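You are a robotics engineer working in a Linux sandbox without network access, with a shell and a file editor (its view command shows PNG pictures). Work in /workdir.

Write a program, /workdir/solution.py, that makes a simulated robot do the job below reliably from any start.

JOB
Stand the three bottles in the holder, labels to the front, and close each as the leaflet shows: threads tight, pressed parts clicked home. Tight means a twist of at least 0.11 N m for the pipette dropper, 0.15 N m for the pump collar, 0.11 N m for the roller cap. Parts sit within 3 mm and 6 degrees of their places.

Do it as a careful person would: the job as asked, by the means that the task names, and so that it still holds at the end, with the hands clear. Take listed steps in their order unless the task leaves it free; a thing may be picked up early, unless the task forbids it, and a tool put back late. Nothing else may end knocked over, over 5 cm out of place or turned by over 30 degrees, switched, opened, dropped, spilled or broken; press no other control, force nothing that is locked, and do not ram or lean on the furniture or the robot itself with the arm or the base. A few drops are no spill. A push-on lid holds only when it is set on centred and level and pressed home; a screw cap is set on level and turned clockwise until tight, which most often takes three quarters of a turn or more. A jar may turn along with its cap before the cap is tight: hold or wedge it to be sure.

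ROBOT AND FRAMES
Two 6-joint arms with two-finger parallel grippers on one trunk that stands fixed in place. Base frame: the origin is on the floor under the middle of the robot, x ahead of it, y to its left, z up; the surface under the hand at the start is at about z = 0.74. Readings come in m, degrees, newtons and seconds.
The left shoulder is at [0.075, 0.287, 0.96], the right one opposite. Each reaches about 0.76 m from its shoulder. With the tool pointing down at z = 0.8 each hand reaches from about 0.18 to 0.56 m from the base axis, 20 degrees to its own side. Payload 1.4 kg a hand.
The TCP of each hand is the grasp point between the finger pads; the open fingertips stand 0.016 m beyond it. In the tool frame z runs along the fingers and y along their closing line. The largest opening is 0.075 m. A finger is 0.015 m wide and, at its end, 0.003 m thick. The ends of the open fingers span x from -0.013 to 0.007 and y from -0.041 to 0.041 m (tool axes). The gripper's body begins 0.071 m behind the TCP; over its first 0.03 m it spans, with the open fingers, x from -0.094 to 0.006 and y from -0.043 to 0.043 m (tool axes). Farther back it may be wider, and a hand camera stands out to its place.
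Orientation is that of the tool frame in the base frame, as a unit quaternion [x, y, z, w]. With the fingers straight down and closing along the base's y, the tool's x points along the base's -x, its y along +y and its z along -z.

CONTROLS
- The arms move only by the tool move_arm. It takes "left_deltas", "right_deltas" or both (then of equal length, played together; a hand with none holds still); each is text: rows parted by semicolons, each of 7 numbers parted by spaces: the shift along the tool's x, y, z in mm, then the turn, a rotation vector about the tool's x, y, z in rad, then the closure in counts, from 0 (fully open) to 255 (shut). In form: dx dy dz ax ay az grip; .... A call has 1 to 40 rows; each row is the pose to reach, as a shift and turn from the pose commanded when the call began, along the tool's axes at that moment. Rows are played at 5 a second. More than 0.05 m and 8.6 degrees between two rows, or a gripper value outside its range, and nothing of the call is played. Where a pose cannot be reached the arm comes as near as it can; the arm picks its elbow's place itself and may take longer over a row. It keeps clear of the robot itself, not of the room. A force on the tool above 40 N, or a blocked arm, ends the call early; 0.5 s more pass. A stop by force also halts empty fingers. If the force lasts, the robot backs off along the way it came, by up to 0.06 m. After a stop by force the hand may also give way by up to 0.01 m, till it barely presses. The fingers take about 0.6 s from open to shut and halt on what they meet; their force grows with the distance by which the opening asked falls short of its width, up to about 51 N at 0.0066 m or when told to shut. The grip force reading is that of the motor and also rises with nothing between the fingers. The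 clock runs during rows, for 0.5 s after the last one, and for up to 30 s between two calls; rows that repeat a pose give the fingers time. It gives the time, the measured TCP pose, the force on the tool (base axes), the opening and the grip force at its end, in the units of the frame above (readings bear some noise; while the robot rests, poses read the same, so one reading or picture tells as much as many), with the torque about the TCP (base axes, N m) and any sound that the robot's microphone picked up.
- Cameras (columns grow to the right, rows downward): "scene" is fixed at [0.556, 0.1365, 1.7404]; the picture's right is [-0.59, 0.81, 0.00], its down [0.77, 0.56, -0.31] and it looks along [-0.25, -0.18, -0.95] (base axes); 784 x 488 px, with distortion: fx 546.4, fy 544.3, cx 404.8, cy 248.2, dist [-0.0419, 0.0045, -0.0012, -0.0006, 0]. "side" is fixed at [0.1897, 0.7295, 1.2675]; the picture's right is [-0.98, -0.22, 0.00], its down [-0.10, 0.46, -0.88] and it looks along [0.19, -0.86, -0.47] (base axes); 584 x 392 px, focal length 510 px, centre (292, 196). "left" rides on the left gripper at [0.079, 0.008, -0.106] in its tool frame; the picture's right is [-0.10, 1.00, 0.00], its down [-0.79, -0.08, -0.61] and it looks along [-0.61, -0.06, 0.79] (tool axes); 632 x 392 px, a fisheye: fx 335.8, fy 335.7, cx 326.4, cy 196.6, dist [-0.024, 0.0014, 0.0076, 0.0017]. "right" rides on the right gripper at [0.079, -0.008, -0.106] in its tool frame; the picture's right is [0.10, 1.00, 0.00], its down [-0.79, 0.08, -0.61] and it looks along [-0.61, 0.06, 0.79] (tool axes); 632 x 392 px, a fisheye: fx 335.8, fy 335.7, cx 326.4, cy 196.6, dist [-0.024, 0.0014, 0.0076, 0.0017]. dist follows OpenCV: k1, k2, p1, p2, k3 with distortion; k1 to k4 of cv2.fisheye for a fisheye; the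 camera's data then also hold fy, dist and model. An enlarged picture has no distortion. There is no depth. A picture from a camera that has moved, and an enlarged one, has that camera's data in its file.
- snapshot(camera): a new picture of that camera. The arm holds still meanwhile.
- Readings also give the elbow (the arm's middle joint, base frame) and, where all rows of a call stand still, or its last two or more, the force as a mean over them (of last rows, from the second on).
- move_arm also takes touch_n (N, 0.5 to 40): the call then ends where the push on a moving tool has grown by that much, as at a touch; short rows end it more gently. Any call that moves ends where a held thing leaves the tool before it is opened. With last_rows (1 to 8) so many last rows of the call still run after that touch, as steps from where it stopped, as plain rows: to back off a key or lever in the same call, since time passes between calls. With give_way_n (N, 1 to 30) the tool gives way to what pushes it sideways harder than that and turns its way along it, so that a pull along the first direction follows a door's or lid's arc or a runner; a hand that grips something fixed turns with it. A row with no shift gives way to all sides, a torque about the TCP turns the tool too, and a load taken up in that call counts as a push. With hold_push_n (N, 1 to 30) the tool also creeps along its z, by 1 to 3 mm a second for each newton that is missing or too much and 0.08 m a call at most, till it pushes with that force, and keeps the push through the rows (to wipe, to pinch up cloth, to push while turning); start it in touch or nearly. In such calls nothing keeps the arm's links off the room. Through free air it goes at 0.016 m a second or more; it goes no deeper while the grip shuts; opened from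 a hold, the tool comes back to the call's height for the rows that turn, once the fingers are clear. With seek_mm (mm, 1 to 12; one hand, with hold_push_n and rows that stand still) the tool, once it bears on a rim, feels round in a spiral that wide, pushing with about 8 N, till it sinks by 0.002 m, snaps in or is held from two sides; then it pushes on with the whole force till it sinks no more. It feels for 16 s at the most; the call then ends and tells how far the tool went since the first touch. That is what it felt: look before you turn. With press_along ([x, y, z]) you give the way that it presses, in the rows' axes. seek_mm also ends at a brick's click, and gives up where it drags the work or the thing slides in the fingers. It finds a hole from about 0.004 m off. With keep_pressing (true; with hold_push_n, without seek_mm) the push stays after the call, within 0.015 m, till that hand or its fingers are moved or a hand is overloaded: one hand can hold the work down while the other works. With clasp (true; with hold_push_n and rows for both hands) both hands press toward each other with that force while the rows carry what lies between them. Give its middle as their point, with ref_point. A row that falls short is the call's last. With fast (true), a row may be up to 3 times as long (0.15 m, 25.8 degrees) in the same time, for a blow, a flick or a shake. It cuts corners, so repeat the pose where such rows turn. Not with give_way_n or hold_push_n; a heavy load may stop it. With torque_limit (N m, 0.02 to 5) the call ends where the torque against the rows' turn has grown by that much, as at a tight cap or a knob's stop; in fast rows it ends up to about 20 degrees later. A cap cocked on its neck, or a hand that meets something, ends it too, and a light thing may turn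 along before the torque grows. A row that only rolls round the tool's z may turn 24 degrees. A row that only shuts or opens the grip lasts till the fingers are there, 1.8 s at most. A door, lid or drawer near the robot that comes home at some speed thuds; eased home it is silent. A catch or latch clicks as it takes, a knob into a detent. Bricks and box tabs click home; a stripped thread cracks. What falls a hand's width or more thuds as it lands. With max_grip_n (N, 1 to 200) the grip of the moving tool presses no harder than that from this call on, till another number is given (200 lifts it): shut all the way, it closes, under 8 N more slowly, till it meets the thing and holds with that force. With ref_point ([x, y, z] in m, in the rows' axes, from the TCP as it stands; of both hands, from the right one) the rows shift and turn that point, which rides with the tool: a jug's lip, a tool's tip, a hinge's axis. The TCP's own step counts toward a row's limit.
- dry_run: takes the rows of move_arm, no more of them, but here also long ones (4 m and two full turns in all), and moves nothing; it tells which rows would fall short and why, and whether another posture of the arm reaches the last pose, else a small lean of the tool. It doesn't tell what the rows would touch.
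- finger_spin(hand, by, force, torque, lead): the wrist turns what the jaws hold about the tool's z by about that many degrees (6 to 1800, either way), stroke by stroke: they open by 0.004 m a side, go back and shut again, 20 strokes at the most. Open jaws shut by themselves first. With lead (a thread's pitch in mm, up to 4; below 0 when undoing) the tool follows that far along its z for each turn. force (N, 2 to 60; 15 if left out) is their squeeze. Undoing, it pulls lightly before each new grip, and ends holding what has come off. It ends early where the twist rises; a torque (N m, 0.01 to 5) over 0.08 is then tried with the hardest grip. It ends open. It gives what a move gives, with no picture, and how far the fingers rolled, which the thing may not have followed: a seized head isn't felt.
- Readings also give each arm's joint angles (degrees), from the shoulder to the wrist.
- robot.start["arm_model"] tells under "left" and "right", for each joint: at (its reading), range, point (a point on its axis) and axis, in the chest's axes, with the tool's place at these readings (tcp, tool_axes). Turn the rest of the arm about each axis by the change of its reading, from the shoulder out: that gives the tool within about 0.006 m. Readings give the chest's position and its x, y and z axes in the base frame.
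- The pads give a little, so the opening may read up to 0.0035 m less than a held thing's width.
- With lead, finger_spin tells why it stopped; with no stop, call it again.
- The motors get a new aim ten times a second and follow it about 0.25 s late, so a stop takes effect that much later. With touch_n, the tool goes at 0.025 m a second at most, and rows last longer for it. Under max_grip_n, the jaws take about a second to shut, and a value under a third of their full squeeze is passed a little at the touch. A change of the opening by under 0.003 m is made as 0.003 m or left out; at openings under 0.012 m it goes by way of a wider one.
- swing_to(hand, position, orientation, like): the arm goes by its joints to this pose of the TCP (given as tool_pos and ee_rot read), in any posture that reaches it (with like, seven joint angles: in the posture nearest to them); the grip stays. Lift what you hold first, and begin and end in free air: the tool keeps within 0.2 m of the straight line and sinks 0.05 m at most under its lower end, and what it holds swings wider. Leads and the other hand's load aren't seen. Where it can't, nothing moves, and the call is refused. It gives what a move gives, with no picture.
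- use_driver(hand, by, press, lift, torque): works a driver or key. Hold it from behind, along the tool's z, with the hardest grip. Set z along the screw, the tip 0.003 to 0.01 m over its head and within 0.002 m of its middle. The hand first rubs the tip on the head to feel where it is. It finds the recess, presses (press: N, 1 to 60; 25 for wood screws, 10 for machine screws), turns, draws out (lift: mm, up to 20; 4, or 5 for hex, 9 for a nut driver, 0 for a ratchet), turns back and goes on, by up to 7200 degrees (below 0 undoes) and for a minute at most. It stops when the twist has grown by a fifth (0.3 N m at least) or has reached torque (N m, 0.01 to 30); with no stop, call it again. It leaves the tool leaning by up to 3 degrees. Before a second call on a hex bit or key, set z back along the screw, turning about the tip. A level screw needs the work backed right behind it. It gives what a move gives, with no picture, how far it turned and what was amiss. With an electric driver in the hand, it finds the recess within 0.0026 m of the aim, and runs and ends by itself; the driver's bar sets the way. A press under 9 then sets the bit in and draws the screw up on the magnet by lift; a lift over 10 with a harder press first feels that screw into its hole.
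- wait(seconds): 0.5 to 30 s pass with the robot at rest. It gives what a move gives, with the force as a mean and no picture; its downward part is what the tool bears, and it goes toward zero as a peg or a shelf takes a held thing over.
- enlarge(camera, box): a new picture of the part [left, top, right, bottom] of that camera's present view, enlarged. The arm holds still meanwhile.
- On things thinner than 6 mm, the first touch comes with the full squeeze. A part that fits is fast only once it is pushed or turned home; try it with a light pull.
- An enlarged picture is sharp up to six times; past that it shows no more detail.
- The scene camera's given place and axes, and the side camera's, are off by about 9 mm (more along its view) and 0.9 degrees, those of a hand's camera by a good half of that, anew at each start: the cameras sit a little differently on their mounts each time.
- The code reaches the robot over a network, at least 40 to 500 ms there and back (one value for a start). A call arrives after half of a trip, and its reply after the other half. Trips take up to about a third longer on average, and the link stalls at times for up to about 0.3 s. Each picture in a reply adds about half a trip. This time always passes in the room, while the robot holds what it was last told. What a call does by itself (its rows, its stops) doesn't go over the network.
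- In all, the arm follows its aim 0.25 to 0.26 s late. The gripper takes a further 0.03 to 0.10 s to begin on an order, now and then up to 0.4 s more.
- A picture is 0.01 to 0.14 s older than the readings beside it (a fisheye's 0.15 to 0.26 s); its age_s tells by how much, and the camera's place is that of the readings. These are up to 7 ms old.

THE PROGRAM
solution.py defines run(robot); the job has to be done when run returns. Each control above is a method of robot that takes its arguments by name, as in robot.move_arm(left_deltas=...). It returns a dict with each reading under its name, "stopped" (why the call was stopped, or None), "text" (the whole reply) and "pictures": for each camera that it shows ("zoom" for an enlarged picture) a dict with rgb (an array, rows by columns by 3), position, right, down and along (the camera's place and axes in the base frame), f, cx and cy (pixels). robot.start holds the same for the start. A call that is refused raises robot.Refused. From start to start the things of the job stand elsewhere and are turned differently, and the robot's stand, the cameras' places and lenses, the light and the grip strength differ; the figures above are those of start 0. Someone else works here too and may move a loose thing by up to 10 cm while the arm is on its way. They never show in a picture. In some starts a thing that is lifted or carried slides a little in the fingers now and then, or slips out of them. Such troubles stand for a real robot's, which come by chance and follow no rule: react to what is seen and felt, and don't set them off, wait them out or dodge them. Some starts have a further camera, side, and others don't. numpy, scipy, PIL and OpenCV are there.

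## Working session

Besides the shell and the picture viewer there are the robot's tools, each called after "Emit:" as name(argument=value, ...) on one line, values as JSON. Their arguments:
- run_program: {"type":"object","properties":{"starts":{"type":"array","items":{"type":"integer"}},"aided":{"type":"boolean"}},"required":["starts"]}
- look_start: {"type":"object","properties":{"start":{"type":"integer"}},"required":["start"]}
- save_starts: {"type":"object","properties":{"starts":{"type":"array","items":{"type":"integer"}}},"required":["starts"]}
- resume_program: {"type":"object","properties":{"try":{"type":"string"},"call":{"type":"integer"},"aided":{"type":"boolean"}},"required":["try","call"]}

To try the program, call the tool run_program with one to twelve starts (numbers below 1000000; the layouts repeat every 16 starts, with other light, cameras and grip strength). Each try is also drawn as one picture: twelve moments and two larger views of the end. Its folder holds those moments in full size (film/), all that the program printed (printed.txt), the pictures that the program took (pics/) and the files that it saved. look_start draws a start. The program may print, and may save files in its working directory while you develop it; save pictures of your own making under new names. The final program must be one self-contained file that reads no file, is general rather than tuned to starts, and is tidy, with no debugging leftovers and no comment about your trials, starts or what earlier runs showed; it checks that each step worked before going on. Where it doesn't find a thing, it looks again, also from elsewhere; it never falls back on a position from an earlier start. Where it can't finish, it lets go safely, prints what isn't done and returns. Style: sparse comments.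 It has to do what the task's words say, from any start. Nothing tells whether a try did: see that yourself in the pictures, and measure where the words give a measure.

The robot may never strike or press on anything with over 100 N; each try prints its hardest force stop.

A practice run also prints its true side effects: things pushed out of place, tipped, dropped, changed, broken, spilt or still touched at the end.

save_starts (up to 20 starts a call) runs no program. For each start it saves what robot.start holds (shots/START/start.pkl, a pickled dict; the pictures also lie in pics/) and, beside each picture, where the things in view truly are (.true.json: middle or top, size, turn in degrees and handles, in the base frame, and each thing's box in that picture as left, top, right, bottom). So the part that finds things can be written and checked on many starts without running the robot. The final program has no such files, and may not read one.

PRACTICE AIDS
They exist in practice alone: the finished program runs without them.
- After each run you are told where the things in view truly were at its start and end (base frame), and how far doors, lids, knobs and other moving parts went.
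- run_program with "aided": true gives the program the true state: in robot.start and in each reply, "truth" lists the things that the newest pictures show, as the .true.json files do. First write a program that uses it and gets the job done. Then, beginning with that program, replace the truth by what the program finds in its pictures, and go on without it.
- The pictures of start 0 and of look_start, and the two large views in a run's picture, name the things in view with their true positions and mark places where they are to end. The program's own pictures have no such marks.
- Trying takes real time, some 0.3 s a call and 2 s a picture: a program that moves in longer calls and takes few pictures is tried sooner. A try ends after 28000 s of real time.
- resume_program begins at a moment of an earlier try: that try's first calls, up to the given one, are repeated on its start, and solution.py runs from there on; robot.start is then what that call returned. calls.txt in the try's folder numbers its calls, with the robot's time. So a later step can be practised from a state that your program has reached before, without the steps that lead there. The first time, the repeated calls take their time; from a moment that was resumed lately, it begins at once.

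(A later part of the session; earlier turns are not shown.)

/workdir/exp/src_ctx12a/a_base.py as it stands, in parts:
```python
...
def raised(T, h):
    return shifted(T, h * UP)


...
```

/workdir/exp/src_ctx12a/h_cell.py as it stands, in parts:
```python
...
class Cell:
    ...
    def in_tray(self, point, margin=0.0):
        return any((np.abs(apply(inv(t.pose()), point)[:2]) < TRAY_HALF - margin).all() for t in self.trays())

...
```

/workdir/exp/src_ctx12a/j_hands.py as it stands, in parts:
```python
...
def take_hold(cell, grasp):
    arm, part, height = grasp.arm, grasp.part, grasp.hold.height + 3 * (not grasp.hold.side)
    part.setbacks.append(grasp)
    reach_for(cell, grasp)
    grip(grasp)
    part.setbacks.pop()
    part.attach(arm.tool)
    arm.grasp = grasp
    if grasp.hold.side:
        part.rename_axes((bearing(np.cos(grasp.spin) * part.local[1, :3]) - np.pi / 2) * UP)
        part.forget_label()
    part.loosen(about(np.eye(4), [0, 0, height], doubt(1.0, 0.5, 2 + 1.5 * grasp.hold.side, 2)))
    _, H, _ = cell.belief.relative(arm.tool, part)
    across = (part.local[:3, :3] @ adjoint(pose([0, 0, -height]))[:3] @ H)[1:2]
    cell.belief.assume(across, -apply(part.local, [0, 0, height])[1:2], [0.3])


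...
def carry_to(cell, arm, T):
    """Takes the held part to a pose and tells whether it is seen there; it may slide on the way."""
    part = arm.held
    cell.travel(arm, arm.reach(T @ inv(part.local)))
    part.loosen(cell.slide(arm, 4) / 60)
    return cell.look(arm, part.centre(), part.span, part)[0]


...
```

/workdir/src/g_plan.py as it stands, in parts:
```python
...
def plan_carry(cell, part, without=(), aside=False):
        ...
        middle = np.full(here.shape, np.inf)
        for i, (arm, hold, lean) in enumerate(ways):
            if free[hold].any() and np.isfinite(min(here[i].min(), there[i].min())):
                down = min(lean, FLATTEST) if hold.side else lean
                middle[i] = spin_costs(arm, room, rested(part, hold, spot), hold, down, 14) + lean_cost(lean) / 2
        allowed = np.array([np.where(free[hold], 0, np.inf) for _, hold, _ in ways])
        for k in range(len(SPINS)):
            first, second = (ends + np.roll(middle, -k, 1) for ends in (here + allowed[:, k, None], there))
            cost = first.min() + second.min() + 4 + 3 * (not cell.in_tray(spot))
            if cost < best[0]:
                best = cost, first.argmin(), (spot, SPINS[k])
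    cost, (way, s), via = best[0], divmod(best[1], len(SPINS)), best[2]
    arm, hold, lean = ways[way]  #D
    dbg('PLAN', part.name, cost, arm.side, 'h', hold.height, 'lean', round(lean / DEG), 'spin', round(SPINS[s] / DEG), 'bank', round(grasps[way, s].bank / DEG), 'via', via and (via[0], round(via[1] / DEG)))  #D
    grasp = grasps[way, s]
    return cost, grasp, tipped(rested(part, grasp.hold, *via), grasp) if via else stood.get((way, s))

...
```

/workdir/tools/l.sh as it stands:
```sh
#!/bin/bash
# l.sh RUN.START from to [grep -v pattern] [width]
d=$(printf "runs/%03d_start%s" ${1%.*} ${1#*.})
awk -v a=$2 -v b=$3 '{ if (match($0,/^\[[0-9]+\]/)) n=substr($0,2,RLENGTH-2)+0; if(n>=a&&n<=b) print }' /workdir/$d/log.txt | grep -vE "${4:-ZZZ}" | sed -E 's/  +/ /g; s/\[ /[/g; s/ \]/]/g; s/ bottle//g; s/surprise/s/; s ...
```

```bash
cd /workdir; cat src/e_things.py src/h_cell.py
```

```text
# ---------------------------------------------------------------- the things

TRAY_FLOOR, TRAY_HALF = TABLE + 4, np.array([85.7, 111.0])
POCKET_FLOOR, HOLDER_TOP, POCKET_PITCH = 14.0, 36.0, 65.0
RACK_TOP = 64.0
FIXTURES = {"holder": TABLE, "rack": TRAY_FLOOR, "white tray": TRAY_FLOOR, "grey tray": TRAY_FLOOR}
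SHOULDER, NECK_TOP = 62.93, 74.83
THREAD = 3.1 / (2 * np.pi)
TIP = 15.8
BOTTLE_BODY = Box([-17.14, -17.14, 0], [17.14, 17.14, SHOULDER], 3.23)


def bottle_shape(neck, bore):
    return Union(BOTTLE_BODY, Lathe((bore, SHOULDER - 1), (neck, SHOULDER - 1), (neck, NECK_TOP), (bore, NECK_TOP)))


def tray_shape():
    x, y = TRAY_HALF
    return Union(*[Box([6 - x, s * y, 6], [x - 6, s * y, 6]) for s in (-1, 1)],
                 *[Box([s * x, 6 - y, 6], [s * x, y - 6, 6]) for s in (-1, 1)])


def dome(r, z):
    return [(r * np.cos(a), z + r * np.sin(a), SMOOTH) for a in (0.4, 0.62, 0.85, 1.1, 1.35)] + [(0, z + r)]


SMOOTH = "smooth"
SHAPES = {
    "holder": Union(Box([-99.45, -36.45, 9.95], [99.45, 32.45, HOLDER_TOP]),
                    hollows=[Box([x - 17.95, -17.95, POCKET_FLOOR - 1.1], [x + 17.95, 17.95, HOLDER_TOP])
                             for x in (-POCKET_PITCH, 0, POCKET_PITCH)]),
    "rack": Union(Box([-62, -17.9, 0], [62, 17.9, RACK_TOP])),
    "white tray": tray_shape(),
    "grey tray": tray_shape(),
    "brown bottle": bottle_shape(9.08, 6.05),
    "green bottle": bottle_shape(10.08, 6.86),
    "blue bottle": bottle_shape(8.07, 6.05),
    "wiper": Lathe((3.75, 0), (5.07, 0), (5.8, 1.02), (5.8, 8.5), (8.7, 8.5), (8.7, 13.57), (5.81, 13.57), (3.75, 11.52)),
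    "dropper": Lathe((0, 0), (1.18, 0), (3.07, 10.26, SMOOTH), (3.07, 68.51), (10.81, 68.51), (10.81, 53.76), (12.93, 53.76),
                     (12.93, 71.19, SMOOTH), (12.13, 72), (7.07, 72), (7.88, 89.23, SMOOTH), (6.65, 97.31, SMOOTH),
                     (3.03, 100.34, SMOOTH), (0, 100.65)),
    "pump": Lathe((0, -59.3), (0.9, -59.1, SMOOTH), (1.75, -58, SMOOTH), (1.75, -26, SMOOTH), (5.3, -15, SMOOTH), (5.3, 0),
                  (10, 0), (10, 2.6), (6.5, 2.6), (6.5, 12.05), (5.55, 13.05), (2.2, 13.05), (2.2, 20.6), (1.75, 21.1), (0, 21.1)),
    "collar": Lathe((11.23, 0), (13.37, 0), (13.37, 14.59), (7.32, 14.59), (7.32, 12.25), (11.23, 12.25)),
    "button": Lathe((0, 0), (7.25, 0), (7.25, 13.27), (6.24, 14.3), (0, 14.3)),
    "cover": Lathe((0, 0), (16.66, 0), (16.66, 46.96), (0, 46.96)),
    "ball": Lathe((0, 0), (5.11, 0), (5.84, 1.02), (5.84, 8.46), (7.66, 8.46), (7.66, 16.93), (6.13, 18.46), (4.72, 18.46),
                  *dome(4.82, 17.77)),
    "cap": Lathe((0, 0), (12.15, 0), (12.15, 29.92), (10.63, 31.44), (0, 31.44)),
}
BOTTLES = {"brown bottle": -POCKET_PITCH, "green bottle": 0.0, "blue bottle": POCKET_PITCH}
LABELLED = {name: Union(SHAPES[name], Box([-13.33, -17.3, 30.66], [13.33, -17.3, 58.7])) for name in BOTTLES}


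def stands(T):
    return T[2, 2] > 0.7


def unrolled(T):
    """A lying pose, turned about its own axis until its y is level."""
    return pose(T[:3, 3], rot_z(bearing(T[:3, 2])) @ rot([0, np.arccos(T[2, 2]), 0]))


class Hold:
    """Where on its axis a part is held, from above or from the side; its width there, the squeeze, the play in the
    fingers' height, how much worse it is than the best hold, and in how many ways round it can be taken."""

    def __init__(self, height, width, squeeze, play=1.5, side=False, cost=0.0, ways=36):
        self.height, self.width, self.squeeze, self.play = height, width, squeeze, play
        self.side, self.cost = side, cost
        self.spins = slice(0, None, 18 if side else 36 // ways)
        self.opening = width + 13

    def pad(self, T):
        return apply(T, [0, 0, self.height])

    def tool(self, T, spin, lean, bank=0.0):
        """From the side, the lean counts from square to the part's axis, and the bank is a roll about that axis."""
        heading = bearing(T[:3, 2 if self.side else 0]) + spin
        lean += self.side * np.cos(spin) * np.arcsin(np.clip(T[2, 2], -1, 1))
        tips = self.pad(T) - self.side * min(4, 0.2 * self.width) * UP
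        tool = tool_pose(tips, heading, lean) @ pose([-np.clip(8 * lean, -3, 3), 0, -TIP])
        return turned(tool, bank * T[:3, 2], self.pad(T)) if bank else tool


HOLDS = {
    **{name: [Hold(48, 34, 35, 3.5, ways=4), Hold(68, neck, 35, 1.6, cost=6.0),
              Hold(52, 34, 35, 2.5, True), Hold(14, 34, 35, 2.5, True, 8.0)]
       for name, neck in (("brown bottle", 18), ("green bottle", 20), ("blue bottle", 16))},
    "wiper": [Hold(9.4, 17, 35, 0.8), Hold(12, 17, 30, 1.2, True)],
    "dropper": [Hold(58, 25.4, 24, 2.0), Hold(62, 25.4, 30, 2.0, True), Hold(84, 15, 25, 1.5, True, 5.0)],
    "pump": [Hold(6.5, 13, 25), Hold(2.5, 20, 25, 1.5, True)],
    "collar": [Hold(4.5, 26, 26, 1.8), Hold(8, 26, 26, 2.0, True)],
    "button": [Hold(4, 14, 35), Hold(9, 14, 30, 1.2, True)],
    "cover": [Hold(26, 33, 30, 3.0), Hold(35, 33, 25, 2.5, True)],
    "ball": [Hold(10, 15, 35, 1.0), Hold(14, 15, 30, 1.2, True)],
    "cap": [Hold(14, 24, 24, 3.5), Hold(21, 24, 26, 2.0, True)],
}


class Thing(Frame):
    def __init__(self, belief, name):
        super().__init__(belief, belief.room, np.eye(4), np.zeros((6, 6)))
        self.name, self.setbacks = name, []
        self.forget_label()
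        self.skin, self.hull = self.solid.skin(), self.solid.hull()
        self.size = Size(belief, {"holder": 0.002, "rack": 0.01}.get(name, 0.02 if "tray" in name else 0.005))
        self.middle, self.radius = bounds(self.solid)
        self.span = 2.1 * self.radius + 28
        self.known = self.fastened = self.home = self.missed = False
        self.last_seen, self.glimpses = None, []

    def forget_label(self):
        self.faces = {0, 1, 2, 3} if self.name in BOTTLES else {0}

    @property
    def solid(self):
        return LABELLED[self.name] if self.name in BOTTLES and len(self.faces) == 1 else SHAPES[self.name]

    def centre(self):
        return apply(self.pose(), self.middle)

    def top(self):
        return apply(self.pose(), self.hull)[:, 2].max()

    def bottom(self):
        return apply(self.pose(), self.hull)[:, 2].min()

    def points(self):
        return apply(self.pose(), self.skin)

    def holds(self):
        return [hold for hold in HOLDS[self.name] if hold.side != stands(self.pose())]

    def loose(self):
        return self.known and self.parent is self.belief.room and self.name not in FIXTURES

    def lose(self):
        self.known = self.home = False
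        self.missed, self.last_seen, self.glimpses = True, np.r_[self.centre()[:2], TABLE], []
        self.forget_label()
        self.put(self.belief.room, self.pose(), np.zeros((6, 6)))


class Seat:
    """Where a part goes on its base. The heights count from the seated part: at which it rests unfastened, first
    meets the base, is surely caught by it and is clear of it. Lip is the height on the part of the edge that
    meets, and play is how far off it may come down."""

    def __init__(self, base, place, rest, entry, caught, clear, lip, play, keyed=False):
        self.base, self.local, self.keyed = base, pose(place), keyed
        self.rest, self.entry, self.caught, self.clear, self.lip, self.play = rest, entry, caught, clear, lip, play

    def pose(self, rise=0.0, turn=0.0):
        return self.base.pose() @ self.local @ pose([0, 0, rise], rot_z(turn))

    def mouth(self):
        return apply(self.pose(self.entry), [0, 0, self.lip])

    def offset(self, part):
        """Where the part's lip is, seen from where it is to be."""
        return apply(inv(self.pose()) @ part.pose(), [0, 0, self.lip]) - [0, 0, self.lip]

    def has(self, part):
        turn, off = rotvec(inv(self.pose()) @ part.pose()), self.offset(part)
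        upright = self.pose()[:3, 2] @ part.pose()[:3, 2] > np.cos(15 * DEG)
        return (part.parent is self.base and upright and norm(off[:2]) < 6 and off[2] < self.caught
                and not (self.keyed and abs(turn[2]) > 20 * DEG))

    def assume_height(self, part, height, sigma):
        T, H, _ = part.belief.relative(self.base, part)
        H = T[2:3, :3] @ adjoint(pose([0, 0, -self.lip]))[:3] @ H
        part.belief.assume(H, [height - self.offset(part)[2]], [sigma])


# The closures in the leaflet's order: the bottle, the seated part's height on it, then the seat's other measures.
CLOSURES = {
    "wiper": ("brown bottle", 66.0, 1.0, 8.2, 6.2, 8.2, 0, 0.55),
    "dropper": ("brown bottle", 11.4, 5.5, 68, 64, 68, 0, 1.0),
    "pump": ("green bottle", 75.0, 0.0, 58, 54, 58, -58, 1.2),
    "collar": ("green bottle", 65.5, 5.5, 11, 9.6, 30, 6, 0.55),
    "button": ("green bottle", 89.0, 1.0, 6.2, 2.9, 6.2, 0, 0.55),
    "cover": ("green bottle", 62.3, 1.0, 17.5, 14.7, 41, 0, 0.6),
    "ball": ("blue bottle", 66.0, 1.0, 8.2, 5.2, 8.2, 0, 0.55),
    "cap": ("blue bottle", 62.7, 5.9, 20, 15, 25.5, 0, 0.6),
}
# Lying on their sides, these look alike either way round.
TWO_WAY = ("collar", "button", "cover", "cap")
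PRESSED = ("wiper", "button", "cover", "ball")
# The twist that the wrist has to read, in N m: what the job asks, and a margin for the joint's friction.
SCREWED = {"dropper": 0.11 + 0.07, "collar": 0.15 + 0.07, "cap": 0.11 + 0.07}
WRIST_FRICTION = 0.12


def seat_of(things, name):
    if name in BOTTLES:
        depth = HOLDER_TOP - POCKET_FLOOR
        return Seat(things["holder"], [BOTTLES[name], 0, POCKET_FLOOR], 0, depth, depth - 4, depth, 0, 0.6, keyed=True)
    bottle, height, *measures = CLOSURES[name]
    return Seat(things[bottle], [0, 0, height], *measures)
# ---------------------------------------------------------------- the cell

class Cell:
    """The robot and what is known of the things before it."""

    def __init__(self, robot):
        self.robot = robot
        self.belief = Belief()
        self.arms = [Arm(self, side, robot.start) for side in ("left", "right")]
        self.things = {name: Thing(self.belief, name) for name in SHAPES}
        self.seats = {name: seat_of(self.things, name) for name in HOLDS}
        self.holder = self.things["holder"]
        self.clicked = False

    def call(self, name, **arguments):
        try:
            reply = getattr(self.robot, name)(**arguments)
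        except self.robot.Refused as refusal:
            raise Failed("%s was refused: %s" % (name, refusal))
        if reply.get("clock") is not None:
            for arm in self.arms:
                arm.note(reply)
        heard = reply["text"].partition("heard")[2]
        self.clicked |= "snap" in heard or "click" in heard
        return reply

    def known(self):
        return [thing for thing in self.things.values() if thing.known]

    def trays(self):
        return [thing for thing in self.known() if "tray" in thing.name]

    def room(self, *without):
        return Room(self.things.values(), without)

    def in_tray(self, point, margin=0.0):
        return any((np.abs(apply(inv(t.pose()), point)[:2]) < TRAY_HALF - margin).all() for t in self.trays())

    def spots(self, part, own):
        """Roomy places to put a part down at, in the trays and on the table between them, those near its seat first."""
        room, seat = self.room(*[part] * own), self.seats[part.name].pose()[:3, 3]
        others = cKDTree(room.points[:, :2])
        spots = [np.r_[part.centre()[:2], part.bottom()]] if own and part.loose() else []
        grids = [(apply(tray.pose(), [[x, y, 0] for x in range(-48, 49, 16) for y in range(-72, 73, 16)]), 42, 3)
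                 for tray in self.trays()]
        table = np.array([[x, y, TABLE] for x in range(280, 660, 15) for y in range(-540, 541, 15)])
        table = [p for p in table[others.query(table[:, :2])[0] > 30] if room.within(p) > 20 and not self.in_tray(p)]
        for grid, ample, count in grids + [(np.array(table), 70, 5)] * bool(table):
            worth = np.minimum(others.query(grid[:, :2])[0], ample) - np.linalg.norm(grid - seat, axis=1) / 30
            for _ in range(count):
                spots += [grid[worth.argmax()]] * int(np.isfinite(worth.max()))
                worth[np.linalg.norm(grid - spots[-1], axis=1) < ample + 3] = -np.inf
        return spots

    # Seeing

    def blockers(self, arm, but=None):
        back = inv(arm.camera.pose())
        things = [(t.solid, back @ t.pose()) for t in self.known() if t is not but]
        return things + [(Fingers(arm.width, 0.6), inv(arm.camera.local))]

    def sight(self, view, arm, thing, slips=()):
        return Sighting(view, arm.camera, thing, thing.solid, self.blockers(arm, thing), slips)

    def slide(self, arm, across=1.2, scale=1.0):
        """How the held part may have slid in the fingers, mostly down, and turned in them."""
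        down = -arm.tool.pose()[2, :3] * [1, 0, 1]
        shift = np.diag([across, 0.3 * scale, across]) ** 2 + 16 * np.outer(down, down)
        in_hand = block_diag(shift, np.diag(np.array([2 * scale, 9, 2]) * scale * DEG) ** 2)
        return about(arm.held.local, np.array([0, 0, TIP - 3]), in_hand) + doubt(0, 0, 0, 7 * scale)

    def slip(self, thing):
        """How a thing at rest may have moved unseen."""
        if thing.name in FIXTURES:
            return doubt(1, 0, 0, 0.5) if thing is self.holder else doubt(3, 0, 0, 1.5)
        if thing.loose():
            cov = doubt(4, 1.5, 5, 8)
        else:
            cov = doubt(0.4, 0, 0.4, 1) if thing.home else doubt(0.5, 2.5, 1.5, 1)
        return about(thing.pose(), thing.centre(), cov)

    def see(self, view, arm, thing, least=0.45):
        best = self.sight(view, arm, thing)
        if thing is arm.held:
            ways = [[(thing, self.slide(arm))]] + [[(thing, self.slide(arm, 7, 2))]] * (best.support < least)
        else:
            ways = [[(thing, self.slip(thing)), (arm.joints, Joints.JOLT)]]
        for slips in ways:
            if best.support < least + 0.15 or best.surprise > 3.5:
                moved = self.sight(view, arm, thing, slips)
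                if moved.beats(best, least) and (thing is not arm.held or moved.fit.weakest > 0.27):
                    best = moved
        if best.support >= least:
            best.learn()
        else: dbg('  NOT SEEN', thing.name, *getattr(best, 'note', ())[2:])  #D
        return best.support >= least

    def look(self, arm, point, span, *things):
        view = arm.picture(point, span)
        return [self.see(view, arm, thing) for thing in things]

    def look_at_fingers(self, arm):
        if not arm.knows_fingers:
            view = arm.picture(apply(arm.tool.pose(), [0, 0, -15]), 200)
            sighting = Sighting(view, arm.camera, arm.tool, Fingers(arm.width))
            arm.knows_fingers = sighting.support > 0.6
            if arm.knows_fingers:
                sighting.learn()

    # Going about

    def hand_points(self, arm, q):
        T = arm.tool_at(q)
        held = [apply(T @ arm.held.local, arm.held.hull)] if arm.held else []
        return np.vstack([hand_corners(T, arm.opening).reshape(-1, 3), *held])

    def lifted(self, arm, q, level, straight=True):
        """The posture raised until all of the hand is above the level: straight up where the arm reaches."""
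        rise = level - self.hand_points(arm, q)[:, 2].min()
        higher = arm.solve(raised(arm.tool_at(q), rise)) if straight and rise > 0 else None
        if higher is not None and arm.chain.room(higher) > 0:
            return higher
        for _ in range(60):
            if self.hand_points(arm, q)[:, 2].min() >= level:
                break
            q = q - DEG * SHOULDER_ONLY
        return q

    def off_leaflet(self, arm, q, room):
        gap = room.leaflet_gap(self.hand_points(arm, q))
        nearer = arm.solve(shifted(arm.tool_at(q), [gap, 0, 0])) if gap < 0 else None
        return q if nearer is None or arm.chain.room(nearer) < 0 else nearer

    def travel(self, arm, goal, opening=None):
        """Goes up, across above all things, and down to the goal."""
        room = self.room()
        level = max([t.top() for t in self.known() if t is not arm.held] + [TABLE + 87]) + 14
        start, end = self.lifted(arm, arm.q, level), self.lifted(arm, goal, level)
        across = [self.off_leaflet(arm, self.lifted(arm, q, level - 2, False), room) for q in arm.steps(start, end, 34)]
        up, down = arm.steps(arm.q, start, 24), arm.steps(end, goal, 20)
        aims = arm.led(up + across + down + [goal])
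        arm.play(aims, [arm.opening] * len(up) + [opening or arm.opening] * (len(aims) - len(up)))

    def park(self, arm):
        q = np.array([np.sign(arm.chain.base[1]) * 32, 0, 8, -98, 0, 0]) * DEG
        if np.abs(arm.q - q).max() > 4 * DEG:
            self.travel(arm, q)

    def make_way(self, arm):
        self.park(self.arms[arm is self.arms[0]])
```

```bash
cd /workdir; cp -r src exp/src_ctx13a; python3 - <<'E'
import sys; sys.path.insert(0,'/workdir')
from tools.ed import *
sub('src/j_hands.py','    part.setbacks.pop()\n','    part.setbacks.clear()\n')
sub('src/e_things.py','self.name, self.setbacks = name, []','self.name, self.setbacks, self.moves = name, [], 0')
sub('src/g_plan.py','+ 4 + 3 * (not cell.in_tray(spot))','+ 4 + 3 * (not cell.in_tray(spot)) + 1.5 * part.moves')
sub('src/j_hands.py','''    part = arm.held
    carry_to(cell, arm, raised(T, 25))
''','''    part = arm.held
    part.moves += 1
    carry_to(cell, arm, raised(T, 25))
''')
E
grep -n '=====\|TROUBLE' runs/040_start106/log.txt | cut -c1-120 | sed -n '/cover/,$p' | head -30; bash tools/l.sh 40.106 355 380 'pic |settle' 230
```

```text
717:[370] ===== cover t=713 real 970
722:[373] TROUBLE the cover isn't where it should be
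723:[377] ===== cover t=730 real 983
844:[426] TROUBLE the cover isn't where it should be
851:[437] ===== cover t=859 real 1147
870:[447] ===== held cover t=878 real 1166
877:[450] ===== over cover t=885 real 1177
946:[470] TROUBLE the cover doesn't go in
953:[481] ===== cover t=958 real 1307
974:[492] ===== held cover t=984 real 1333
981:[499] ===== cover t=996 real 1350
1002:[510] ===== held cover t=1023 real 1375
1009:[513] ===== over cover t=1032 real 1386
1045:[525] ===== cover t=1061 real 1422
1065:[536] ===== held cover t=1088 real 1447
1072:[539] ===== over cover t=1089 real 1451
1114:[557] ===== ball t=1122 real 1500
1133:[567] ===== held ball t=1142 real 1516
1140:[570] ===== over ball t=1146 real 1522
1175:[589] ===== cap t=1177 real 1562
1194:[599] ===== held cap t=1198 real 1580
1201:[602] ===== over cap t=1202 real 1587
1226:[613] ===== cap t=1220 real 1612
1284:[653] ===== inspect t=1292 real 1711
1296:[659] ===== work2 t=1303 real 1722
1297:[659] ===== park t=1303 real 1722
1298:[660] ===== end t=1310 real 1725
[355] fit green sup 0.70 weak 0.60 n 73 s 1.1 [0.98 4.88 0.41 0.8 -0.1 -0.6]
[355] fit pump sup 0.61 weak 0.33 n 379 s 3.0 [0.25 4.52 -0.15 0.74 -0.46 -0.09]
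[355] fit collar sup 0.84 weak 0.75 n 306 s 1.9 [0.1 -0.24 -0.24 -0.15 0.01 0.01]
[355] fit button sup 0.75 weak 0.70 n 233 s 0.2 [0.01 -0.01 -0.02 0. 0.02 -0.]
[355] line up [0.1 2.16] aim [0. 0.] gap 11.972 tilt [-0.41 -1.38 1.41] <button [483 -112 861 876] y-63 t2> <green [482 -115 754 828] y-66 t0>
[357] fit green sup 0.85 weak 0.73 n 60 s 0.9 [0.45 1.07 0.19 0.23 -0.07 -0.01]
[357] fit pump sup 0.81 weak 0.73 n 291 s 1.0 [0.02 0.71 -0.02 0.11 -0.01 -0.]
[357] fit collar sup 0.85 weak 0.76 n 300 s 1.1 [0.16 -0.11 -0.2 -0. -0.01 -0.01]
[357] fit button sup 0.74 weak 0.68 n 233 s 0.1 [0.01 0. 0.01 -0. -0. -0.]
[357] line up [0.93 0.62] aim [0. 0.] gap 11.869 tilt [-0.86 -1.35 1.21] <button [484 -114 861 876] y-63 t2> <green [482 -115 754 828] y-66 t0>
[359] fit green sup 0.86 weak 0.74 n 61 s 0.5 [-0.16 0.58 0.04 0.14 0.02 -0.01]
[359] fit pump sup 0.82 weak 0.74 n 291 s 0.7 [0.04 0.58 -0.07 0.12 -0.01 -0.]
[359] fit collar sup 0.84 weak 0.74 n 302 s 1.0 [0.15 -0.08 -0.18 -0.01 -0. -0.01]
[359] fit button sup 0.76 weak 0.69 n 235 s 0.3 [0. -0.02 -0.03 0.01 -0.01 -0.]
[359] line up [-0.11 -0.12] aim [0. 0.] gap 11.747 tilt [-0.9 -1.03 1.18] <button [483 -115 861 876] y-63 t1> <green [482 -115 754 828] y-66 t0>
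[360] swung in [-0.1 0.66 2.94] entry 6.200 [-5.3 -1.2 3.4] lag [-0.04 1.88 -0.11 0.29 0. -0.02]
[361] rubbed [-0.78 1.04 0.13]
[362] fit green sup 0.78 weak 0.03 n 80 s 2.7 [-1.11 -4.85 -1.24 -0.91 0.28 -0.24]
[362] fit pump sup 0.63 weak 0.54 n 175 s 3.5 [-0.52 -3.62 0.68 -0.64 0.4 0.04]
[362] fit collar sup 0.83 weak 0.71 n 355 s 0.7 [0.05 -0.03 -0.04 -0.04 0.08 -0.]
[362] fit button sup 0.76 weak 0.64 n 227 s 0.3 [-0.01 0.01 -0.02 0.03 0. -0.]
[362] seen [0.02 0.87 0.81] <button [482 -115 844 858] y-63 t1> <green [482 -114 754 828] y-66 t0>
[363] down [0.81 0.64 1.03] [-1.1 0.4 3.1] <button [482 -115 844 858] y-63 t1> <green [482 -114 754 828] y-66 t0>
[365] press 18 [2.7 1.7 7.2] [0.04 0.03 0.55] False
[366] TEXT ['heard: snap']
[366] press 25 [-2.3 -1.2 5.6] [0.04 0.18 -0.71] True
[370] fit green sup 0.70 weak 0.06 n 99 s 2.4 [1.27 -4.26 0.75 -0.65 -0.22 -0.08]
[370] fit button sup 0.89 weak 0.81 n 321 s 2.1 [3.3 0.75 0.34 0.55 -0.93 0.01]
[370] left button [-0.09 4.48 89.4] [0.48 -0.75 91.58] <button [482 -115 843 857] y-63 t0>
[370] ===== cover t=713 real 970
[370] PLAN direct cover 3.043 here 0.021 there 0.016
[370] PLAN cover 3.043 left h 26 lean 40 spin 340 bank 0 via None
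[373] NOT SEEN cover sup 0.13 weak 0.04 n 247 s 2.7 [-4.94 5.74 -3.71 0.91 0.74 0.47]
[373] TROUBLE the cover isn't where it should be
[377] ===== cover t=730 real 983
[378] LOOK left [444.38 188.39 740.] ['cover']
[379] fit holder sup 0.95 weak 0.87 n 48 s 1.5 [-3.29 -6.39 -1.96 -0.75 0.32 -0.]
[379] NOT SEEN rack
[379] fit white tray sup 0.99 weak 0.95 n 246 s 1.3 [-0.03 -1.14 -0.59 -0.07 -0.11 -0.16]
[379] NOT SEEN grey tray
[379] fit cap sup 0.82 weak 0.65 n 82 s 0.8 [0.21 0.07 -0.24 0. 0.01 -0.01]
[379] guesses (0, 90, 108, 72, 126, 54, 28) [('cover', 0.59, [529.0, 153.0], 90), ('cover', 0.58, [529.0, 153.0], 90), ('cover', 0.46, [292.0, 116.0], 0)]
[380] STILL MOVING [-1.96 0.75 1.93]
```

```bash
cd /workdir; bash tools/l.sh 40.106 380 450 'pic |settle|NOT SEEN (holder|rack|grey|white)|fit (holder|rack|grey|white|cap|green|blue|brown|dropper|collar|button|wiper|ball|pump)' 200; cat runs/040_start106/printed.txt | tail -5; ls runs/040_start106 | head
```

```text
[380] STILL MOVING [-1.96 0.75 1.93]
[382] rivals [('cover', 0.53, 90), ('cover', 0.52, 90)]
[383] rivals [('cover', 0.43, 0)]
[384] LOOK left [444.38 188.39 740.] ['cover']
[385] guesses (0, 90, 108, 72, 126, 54, 28) [('cover', 0.69, [528.0, 153.0], 90), ('cover', 0.68, [530.0, 153.0], 90), ('cover', 0.42, [558.0, 55.0], 0)]
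[386] rivals [('cover', 0.64, 90), ('cover', 0.6, 90)]
[386] fit cover sup 0.64 weak 0.55 n 280 s 3.4 [15.57 6.94 5.84 5.89 0.34 -0.01]
[386] GLIMPSED cover [534.92 153.94 745.63] [0.85 -0.53 -0.01] <cover [521 160 742 779] y-120 t90>
[387] rivals [('cover', 0.29, 0)]
[388] LOOK left [534.92 153.94 740.] ['cover']
[389] guesses (0, 90, 108, 72, 126, 54, 28) [('cover', 0.6, [528.0, 152.0], 90), ('cover', 0.6, [528.0, 152.0], 90), ('cover', 0.42, [405.0, 107.0], 0)]
[390] STILL MOVING [2.67 0.98 -0.24]
[392] rivals [('cover', 0.5, 90), ('cover', 0.49, 90)]
[393] rivals [('cover', 0.39, 0)]
[394] LOOK left [534.92 153.94 740.] ['cover']
[395] guesses (0, 90, 108, 72, 126, 54, 28) [('cover', 0.55, [529.0, 153.0], 90), ('cover', 0.54, [529.0, 154.0], 90), ('cover', 0.51, [788.0, 49.0], 90), ('cover', 0.5, [798.0, 43.0], 0), ('cover', 0
[396] rivals [('cover', 0.71, 90), ('cover', 0.6, 90)]
[396] fit cover sup 0.79 weak 0.51 n 293 s 1.0 [0.18 1.82 0.72 0.59 -0.49 -0.]
[396] GLIMPSED cover [527.37 151.77 760.68] [-0.85 0.52 0.01] <cover [521 160 742 779] y-120 t90>
[397] rivals [('cover', 0.0, 90), ('cover', 0.4, 0), ('cover', 0.0, 90)]
[398] LOOK left [444.38 188.39 740.] ['cover']
[399] guesses (0, 90, 108, 72, 126, 54, 28) [('cover', 0.65, [528.0, 152.0], 90), ('cover', 0.42, [561.0, 280.0], 0)]
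[400] rivals [('cover', 0.49, 90)]
[401] rivals [('cover', 0.33, 0)]
[402] LOOK left [444.38 188.39 740.] ['cover']
[403] guesses (0, 90, 108, 72, 126, 54, 28) [('cover', 0.63, [529.0, 153.0], 90), ('cover', 0.5, [530.0, 154.0], 90), ('cover', 0.45, [292.0, 126.0], 0)]
[404] rivals [('cover', 0.53, 90), ('cover', 0.53, 90)]
[405] rivals [('cover', 0.38, 0)]
[406] LOOK left [444.38 188.39 740.] ['cover']
[407] guesses (0, 90, 108, 72, 126, 54, 28) [('cover', 0.72, [528.0, 153.0], 90), ('cover', 0.71, [529.0, 154.0], 90)]
[408] rivals [('cover', 0.64, 90), ('cover', 0.67, 90)]
[408] fit cover sup 0.67 weak 0.56 n 269 s 3.8 [15.77 -2.46 -4.74 0.49 -0.44 0.]
[408] FOUND cover [534.49 153.87 745.67] [-0.86 0.52 0.01] <cover [521 160 742 779] y-120 t90>
[408] PLAN direct cover 6.692 here 2.796 there 0.829
[408] PLAN cover 6.692 left h 35 lean 34 spin 180 bank 0 via None
[410] fit cover SLIP sup 0.48 weak 0.33 n 235 s 2.1 [-10.25 2.37 -12.61 -0.12 4.9 0.06]
[410] hover [-9.5 8.37 -10.61] opening 58.000 play 4.101
[413] fit cover sup 0.51 weak 0.35 n 234 s 2.1 [-2.68 2.76 -6.02 0.46 0.89 0.16]
[413] hover [-1.88 4.69 -0.4] opening 58.000 play 4.101
[416] fit cover sup 0.51 weak 0.18 n 238 s 1.9 [0.3 2.15 -0.32 0.21 -0.05 0.17]
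[416] hover [1.88 2.33 1.19] opening 58.000 play 4.101
[418] fit cover sup 0.52 weak 0.19 n 238 s 1.7 [-0.22 1.51 -0.79 0.21 0.04 0.12]
[418] hover [0.74 1.36 1.38] opening 58.000 play 4.101
[418] close in [23.26 -1.62 31.74] 39.352 seen
[421] fit cover SLIP sup 0.47 weak 0.23 n 377 s 2.0 [-5.86 -2.25 0.27 0.34 -1.25 -0.3]
[421] close in [-3.24 1.15 -6.03] -6.785 seen
[422] close in [-0.34 0.06 -0.52] -0.620 
[423] fit cover sup 0.47 weak 0.17 n 373 s 1.4 [-1. -0.45 -1.06 0.2 0.51 0.07]
[423] close in [-1.59 0.62 -0.49] -1.321 seen
[424] gripped 31.800 from 57.800 rows 6 force 20.100
[426] NOT SEEN cover sup 0.43 weak 0.22 n 351 s 4.5 [0.17 -1.35 -0.22 -3.18 5.76 0.03]
[426] TROUBLE the cover isn't where it should be
[429] NOT SEEN cover sup 0.40 weak 0.16 n 299 s 2.4 [2.08 -2.37 -0.44 -4.53 -0.23 0.01]
[431] put down -0.577 [0.7 0.6 1.2] <cover [517 103 748 789] y-119 t92>
[434] fit cover sup 0.71 weak 0.54 n 296 s 4.5 [3.21 6.43 13.28 -0.98 -0.44 0.44]
[434] left cover [540.81 79.75 759.75] [-109.95 30.65 110.08] <cover [511 98 741 780] y-120 t90>
[437] ===== cover t=859 real 1147
[437] PLAN direct cover 3.190 here 0.230 there 0.828
[437] PLAN cover 3.190 left h 35 lean 34 spin 180 bank 0 via None
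[439] fit cover sup 0.66 weak 0.51 n 241 s 1.4 [-0.09 3.96 0.65 0.13 -0.19 0.4]
[439] hover [1.97 3.74 -1.58] opening 58.000 play 12.500
[439] close in [19.09 -4.39 29.11] 34.826 seen
[442] fit cover sup 0.79 weak 0.70 n 377 s 1.1 [0.2 0.62 1.4 0.14 -0.27 0.03]
[442] close in [-1.31 -1.48 -2.62] -2.910 seen
[443] close in [-1.35 -0.1 -1.24] -1.781 
[444] fit cover sup 0.79 weak 0.71 n 373 s 0.6 [-0.04 0.49 0.1 0.11 0. 0.05]
[444] close in [-1.29 -0.52 -1.32] -1.818 seen
[445] gripped 31.500 from 58.500 rows 7 force 20.600
[447] fit cover sup 0.75 weak 0.65 n 320 s 0.5 [-0.07 0.55 0.08 0.69 -0.04 0.]
[447] ===== held cover t=878 real 1166
[447] turn 80.000 cost 2.307 rise 1.000
[449] fit cover sup 0.83 weak 0.72 n 335 s 3.1 [1.82 -0.46 -0.11 -0.61 -2.04 0.05]
[450] ===== over cover t=885 real 1177
[450] turn 80.000 cost 2.326 rise 1.000
[377] the cover isn't where it should be
[437] the cover isn't where it should be
[481] the cover doesn't go in
not home [] t=1310
calls.txt
film
film.png
log.pkl
log.txt
p001.jpg
p002.jpg
p003.jpg
p004.jpg
p005.jpg
```

```bash
cd /workdir; grep -o '^\[[0-9]*\].*<cover [^>]*>' runs/040_start106/log.txt | sed -E 's/^(\[[0-9]+\]).*(<cover[^>]*>).*/\1 \2/' | head -8; cat exp/m3.py; cat tools/show.py; grep -n 'pic ' runs/040_start106/log.txt | awk -F'[][]' '$2>=370 && $2<=426' | tr '\n' ' '
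```

```text
[36] <cover [437 196 744 791] y-100 t0>
[386] <cover [521 160 742 779] y-120 t90>
[396] <cover [521 160 742 779] y-120 t90>
[408] <cover [521 160 742 779] y-120 t90>
[431] <cover [517 103 748 789] y-119 t92>
[434] <cover [511  98 741 780] y-120 t90>
[453] <cover [ 485 -117  857  906] y91 t177>
[455] <cover [ 485 -117  856  906] y91 t176>
class Enough(Exception): pass
_attempt=attempt
def attempt(cell,step,*a):
    t=_attempt(cell,step,*a)
    if t:
        DBG['troubles']=DBG.get('troubles',0)+1;print('[%d]'%DBG['calls'],t)
        if DBG['troubles']>=MAXTROUBLE: raise Enough()
    return t
def run(robot):
    c=begin(robot);DBG['keep']=KEEP
    P={n:18 for n in(*BOTTLES,*CLOSURES) if ONLY is None or n in ONLY};tr={}
    todo=[('survey',lambda:attempt(c,survey))]*(not RESUME)+[('work',lambda:work(c,P,tr)),('inspect',lambda:attempt(c,inspect)),('work2',lambda:work(c,P,tr))]
    steps(c,*todo,('park',lambda:[c.park(a) for a in c.arms]))
    print('not home',[n for n in P if not c.things[n].home],'t=%.0f'%DBG.get('clock',0))
KEEP=True
ONLY=None
MAXTROUBLE=14
import sys; sys.path.insert(0,'/workdir')
from tools.lib import *
src('a','b','c','d','e',g=globals())
a=sys.argv[2:];plain='plain' in a;ns=[]
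for x in a:
    if x[0].isdigit(): r=[int(y) for y in x.split('-')];ns+=list(range(r[0],r[-1]+1))
c=min(len(ns),4 if len(ns)<=12 else 6)
show(globals(),sys.argv[1],ns,cols=c,w=min(632,1600//c if len(ns)<=12 else 1920//c),plain=plain)
713:[370]  pic 137 f 1575 720:[373]  pic 138 f 743 725:[379]  pic 139 f 559 733:[382]  pic 140 f 1929 735:[383]  pic 141 f 1462 738:[385]  pic 142 f 560 745:[386]  pic 143 f 1846 749:[387]  pic 144 f 1493 752:[389]  pic 145 f 559 760:[392]  pic 146 f 1822 762:[393]  pic 147 f 1500 765:[395]  pic 148 f 564 772:[396]  pic 149 f 1811 776:[397]  pic 150 f 1992 779:[399]  pic 151 f 561 786:[400]  pic 152 f 1811 788:[401]  pic 153 f 1313 791:[403]  pic 154 f 559 798:[404]  pic 155 f 1937 800:[405]  pic 156 f 1506 803:[407]  pic 157 f 562 810:[408]  pic 158 f 1851 816:[410]  pic 159 f 809 820:[413]  pic 160 f 791 824:[416]  pic 161 f 789 828:[418]  pic 162 f 792 833:[421]  pic 163 f 1164 838:[423]  pic 164 f 1164 842:[426]  pic 165 f 1173 
```

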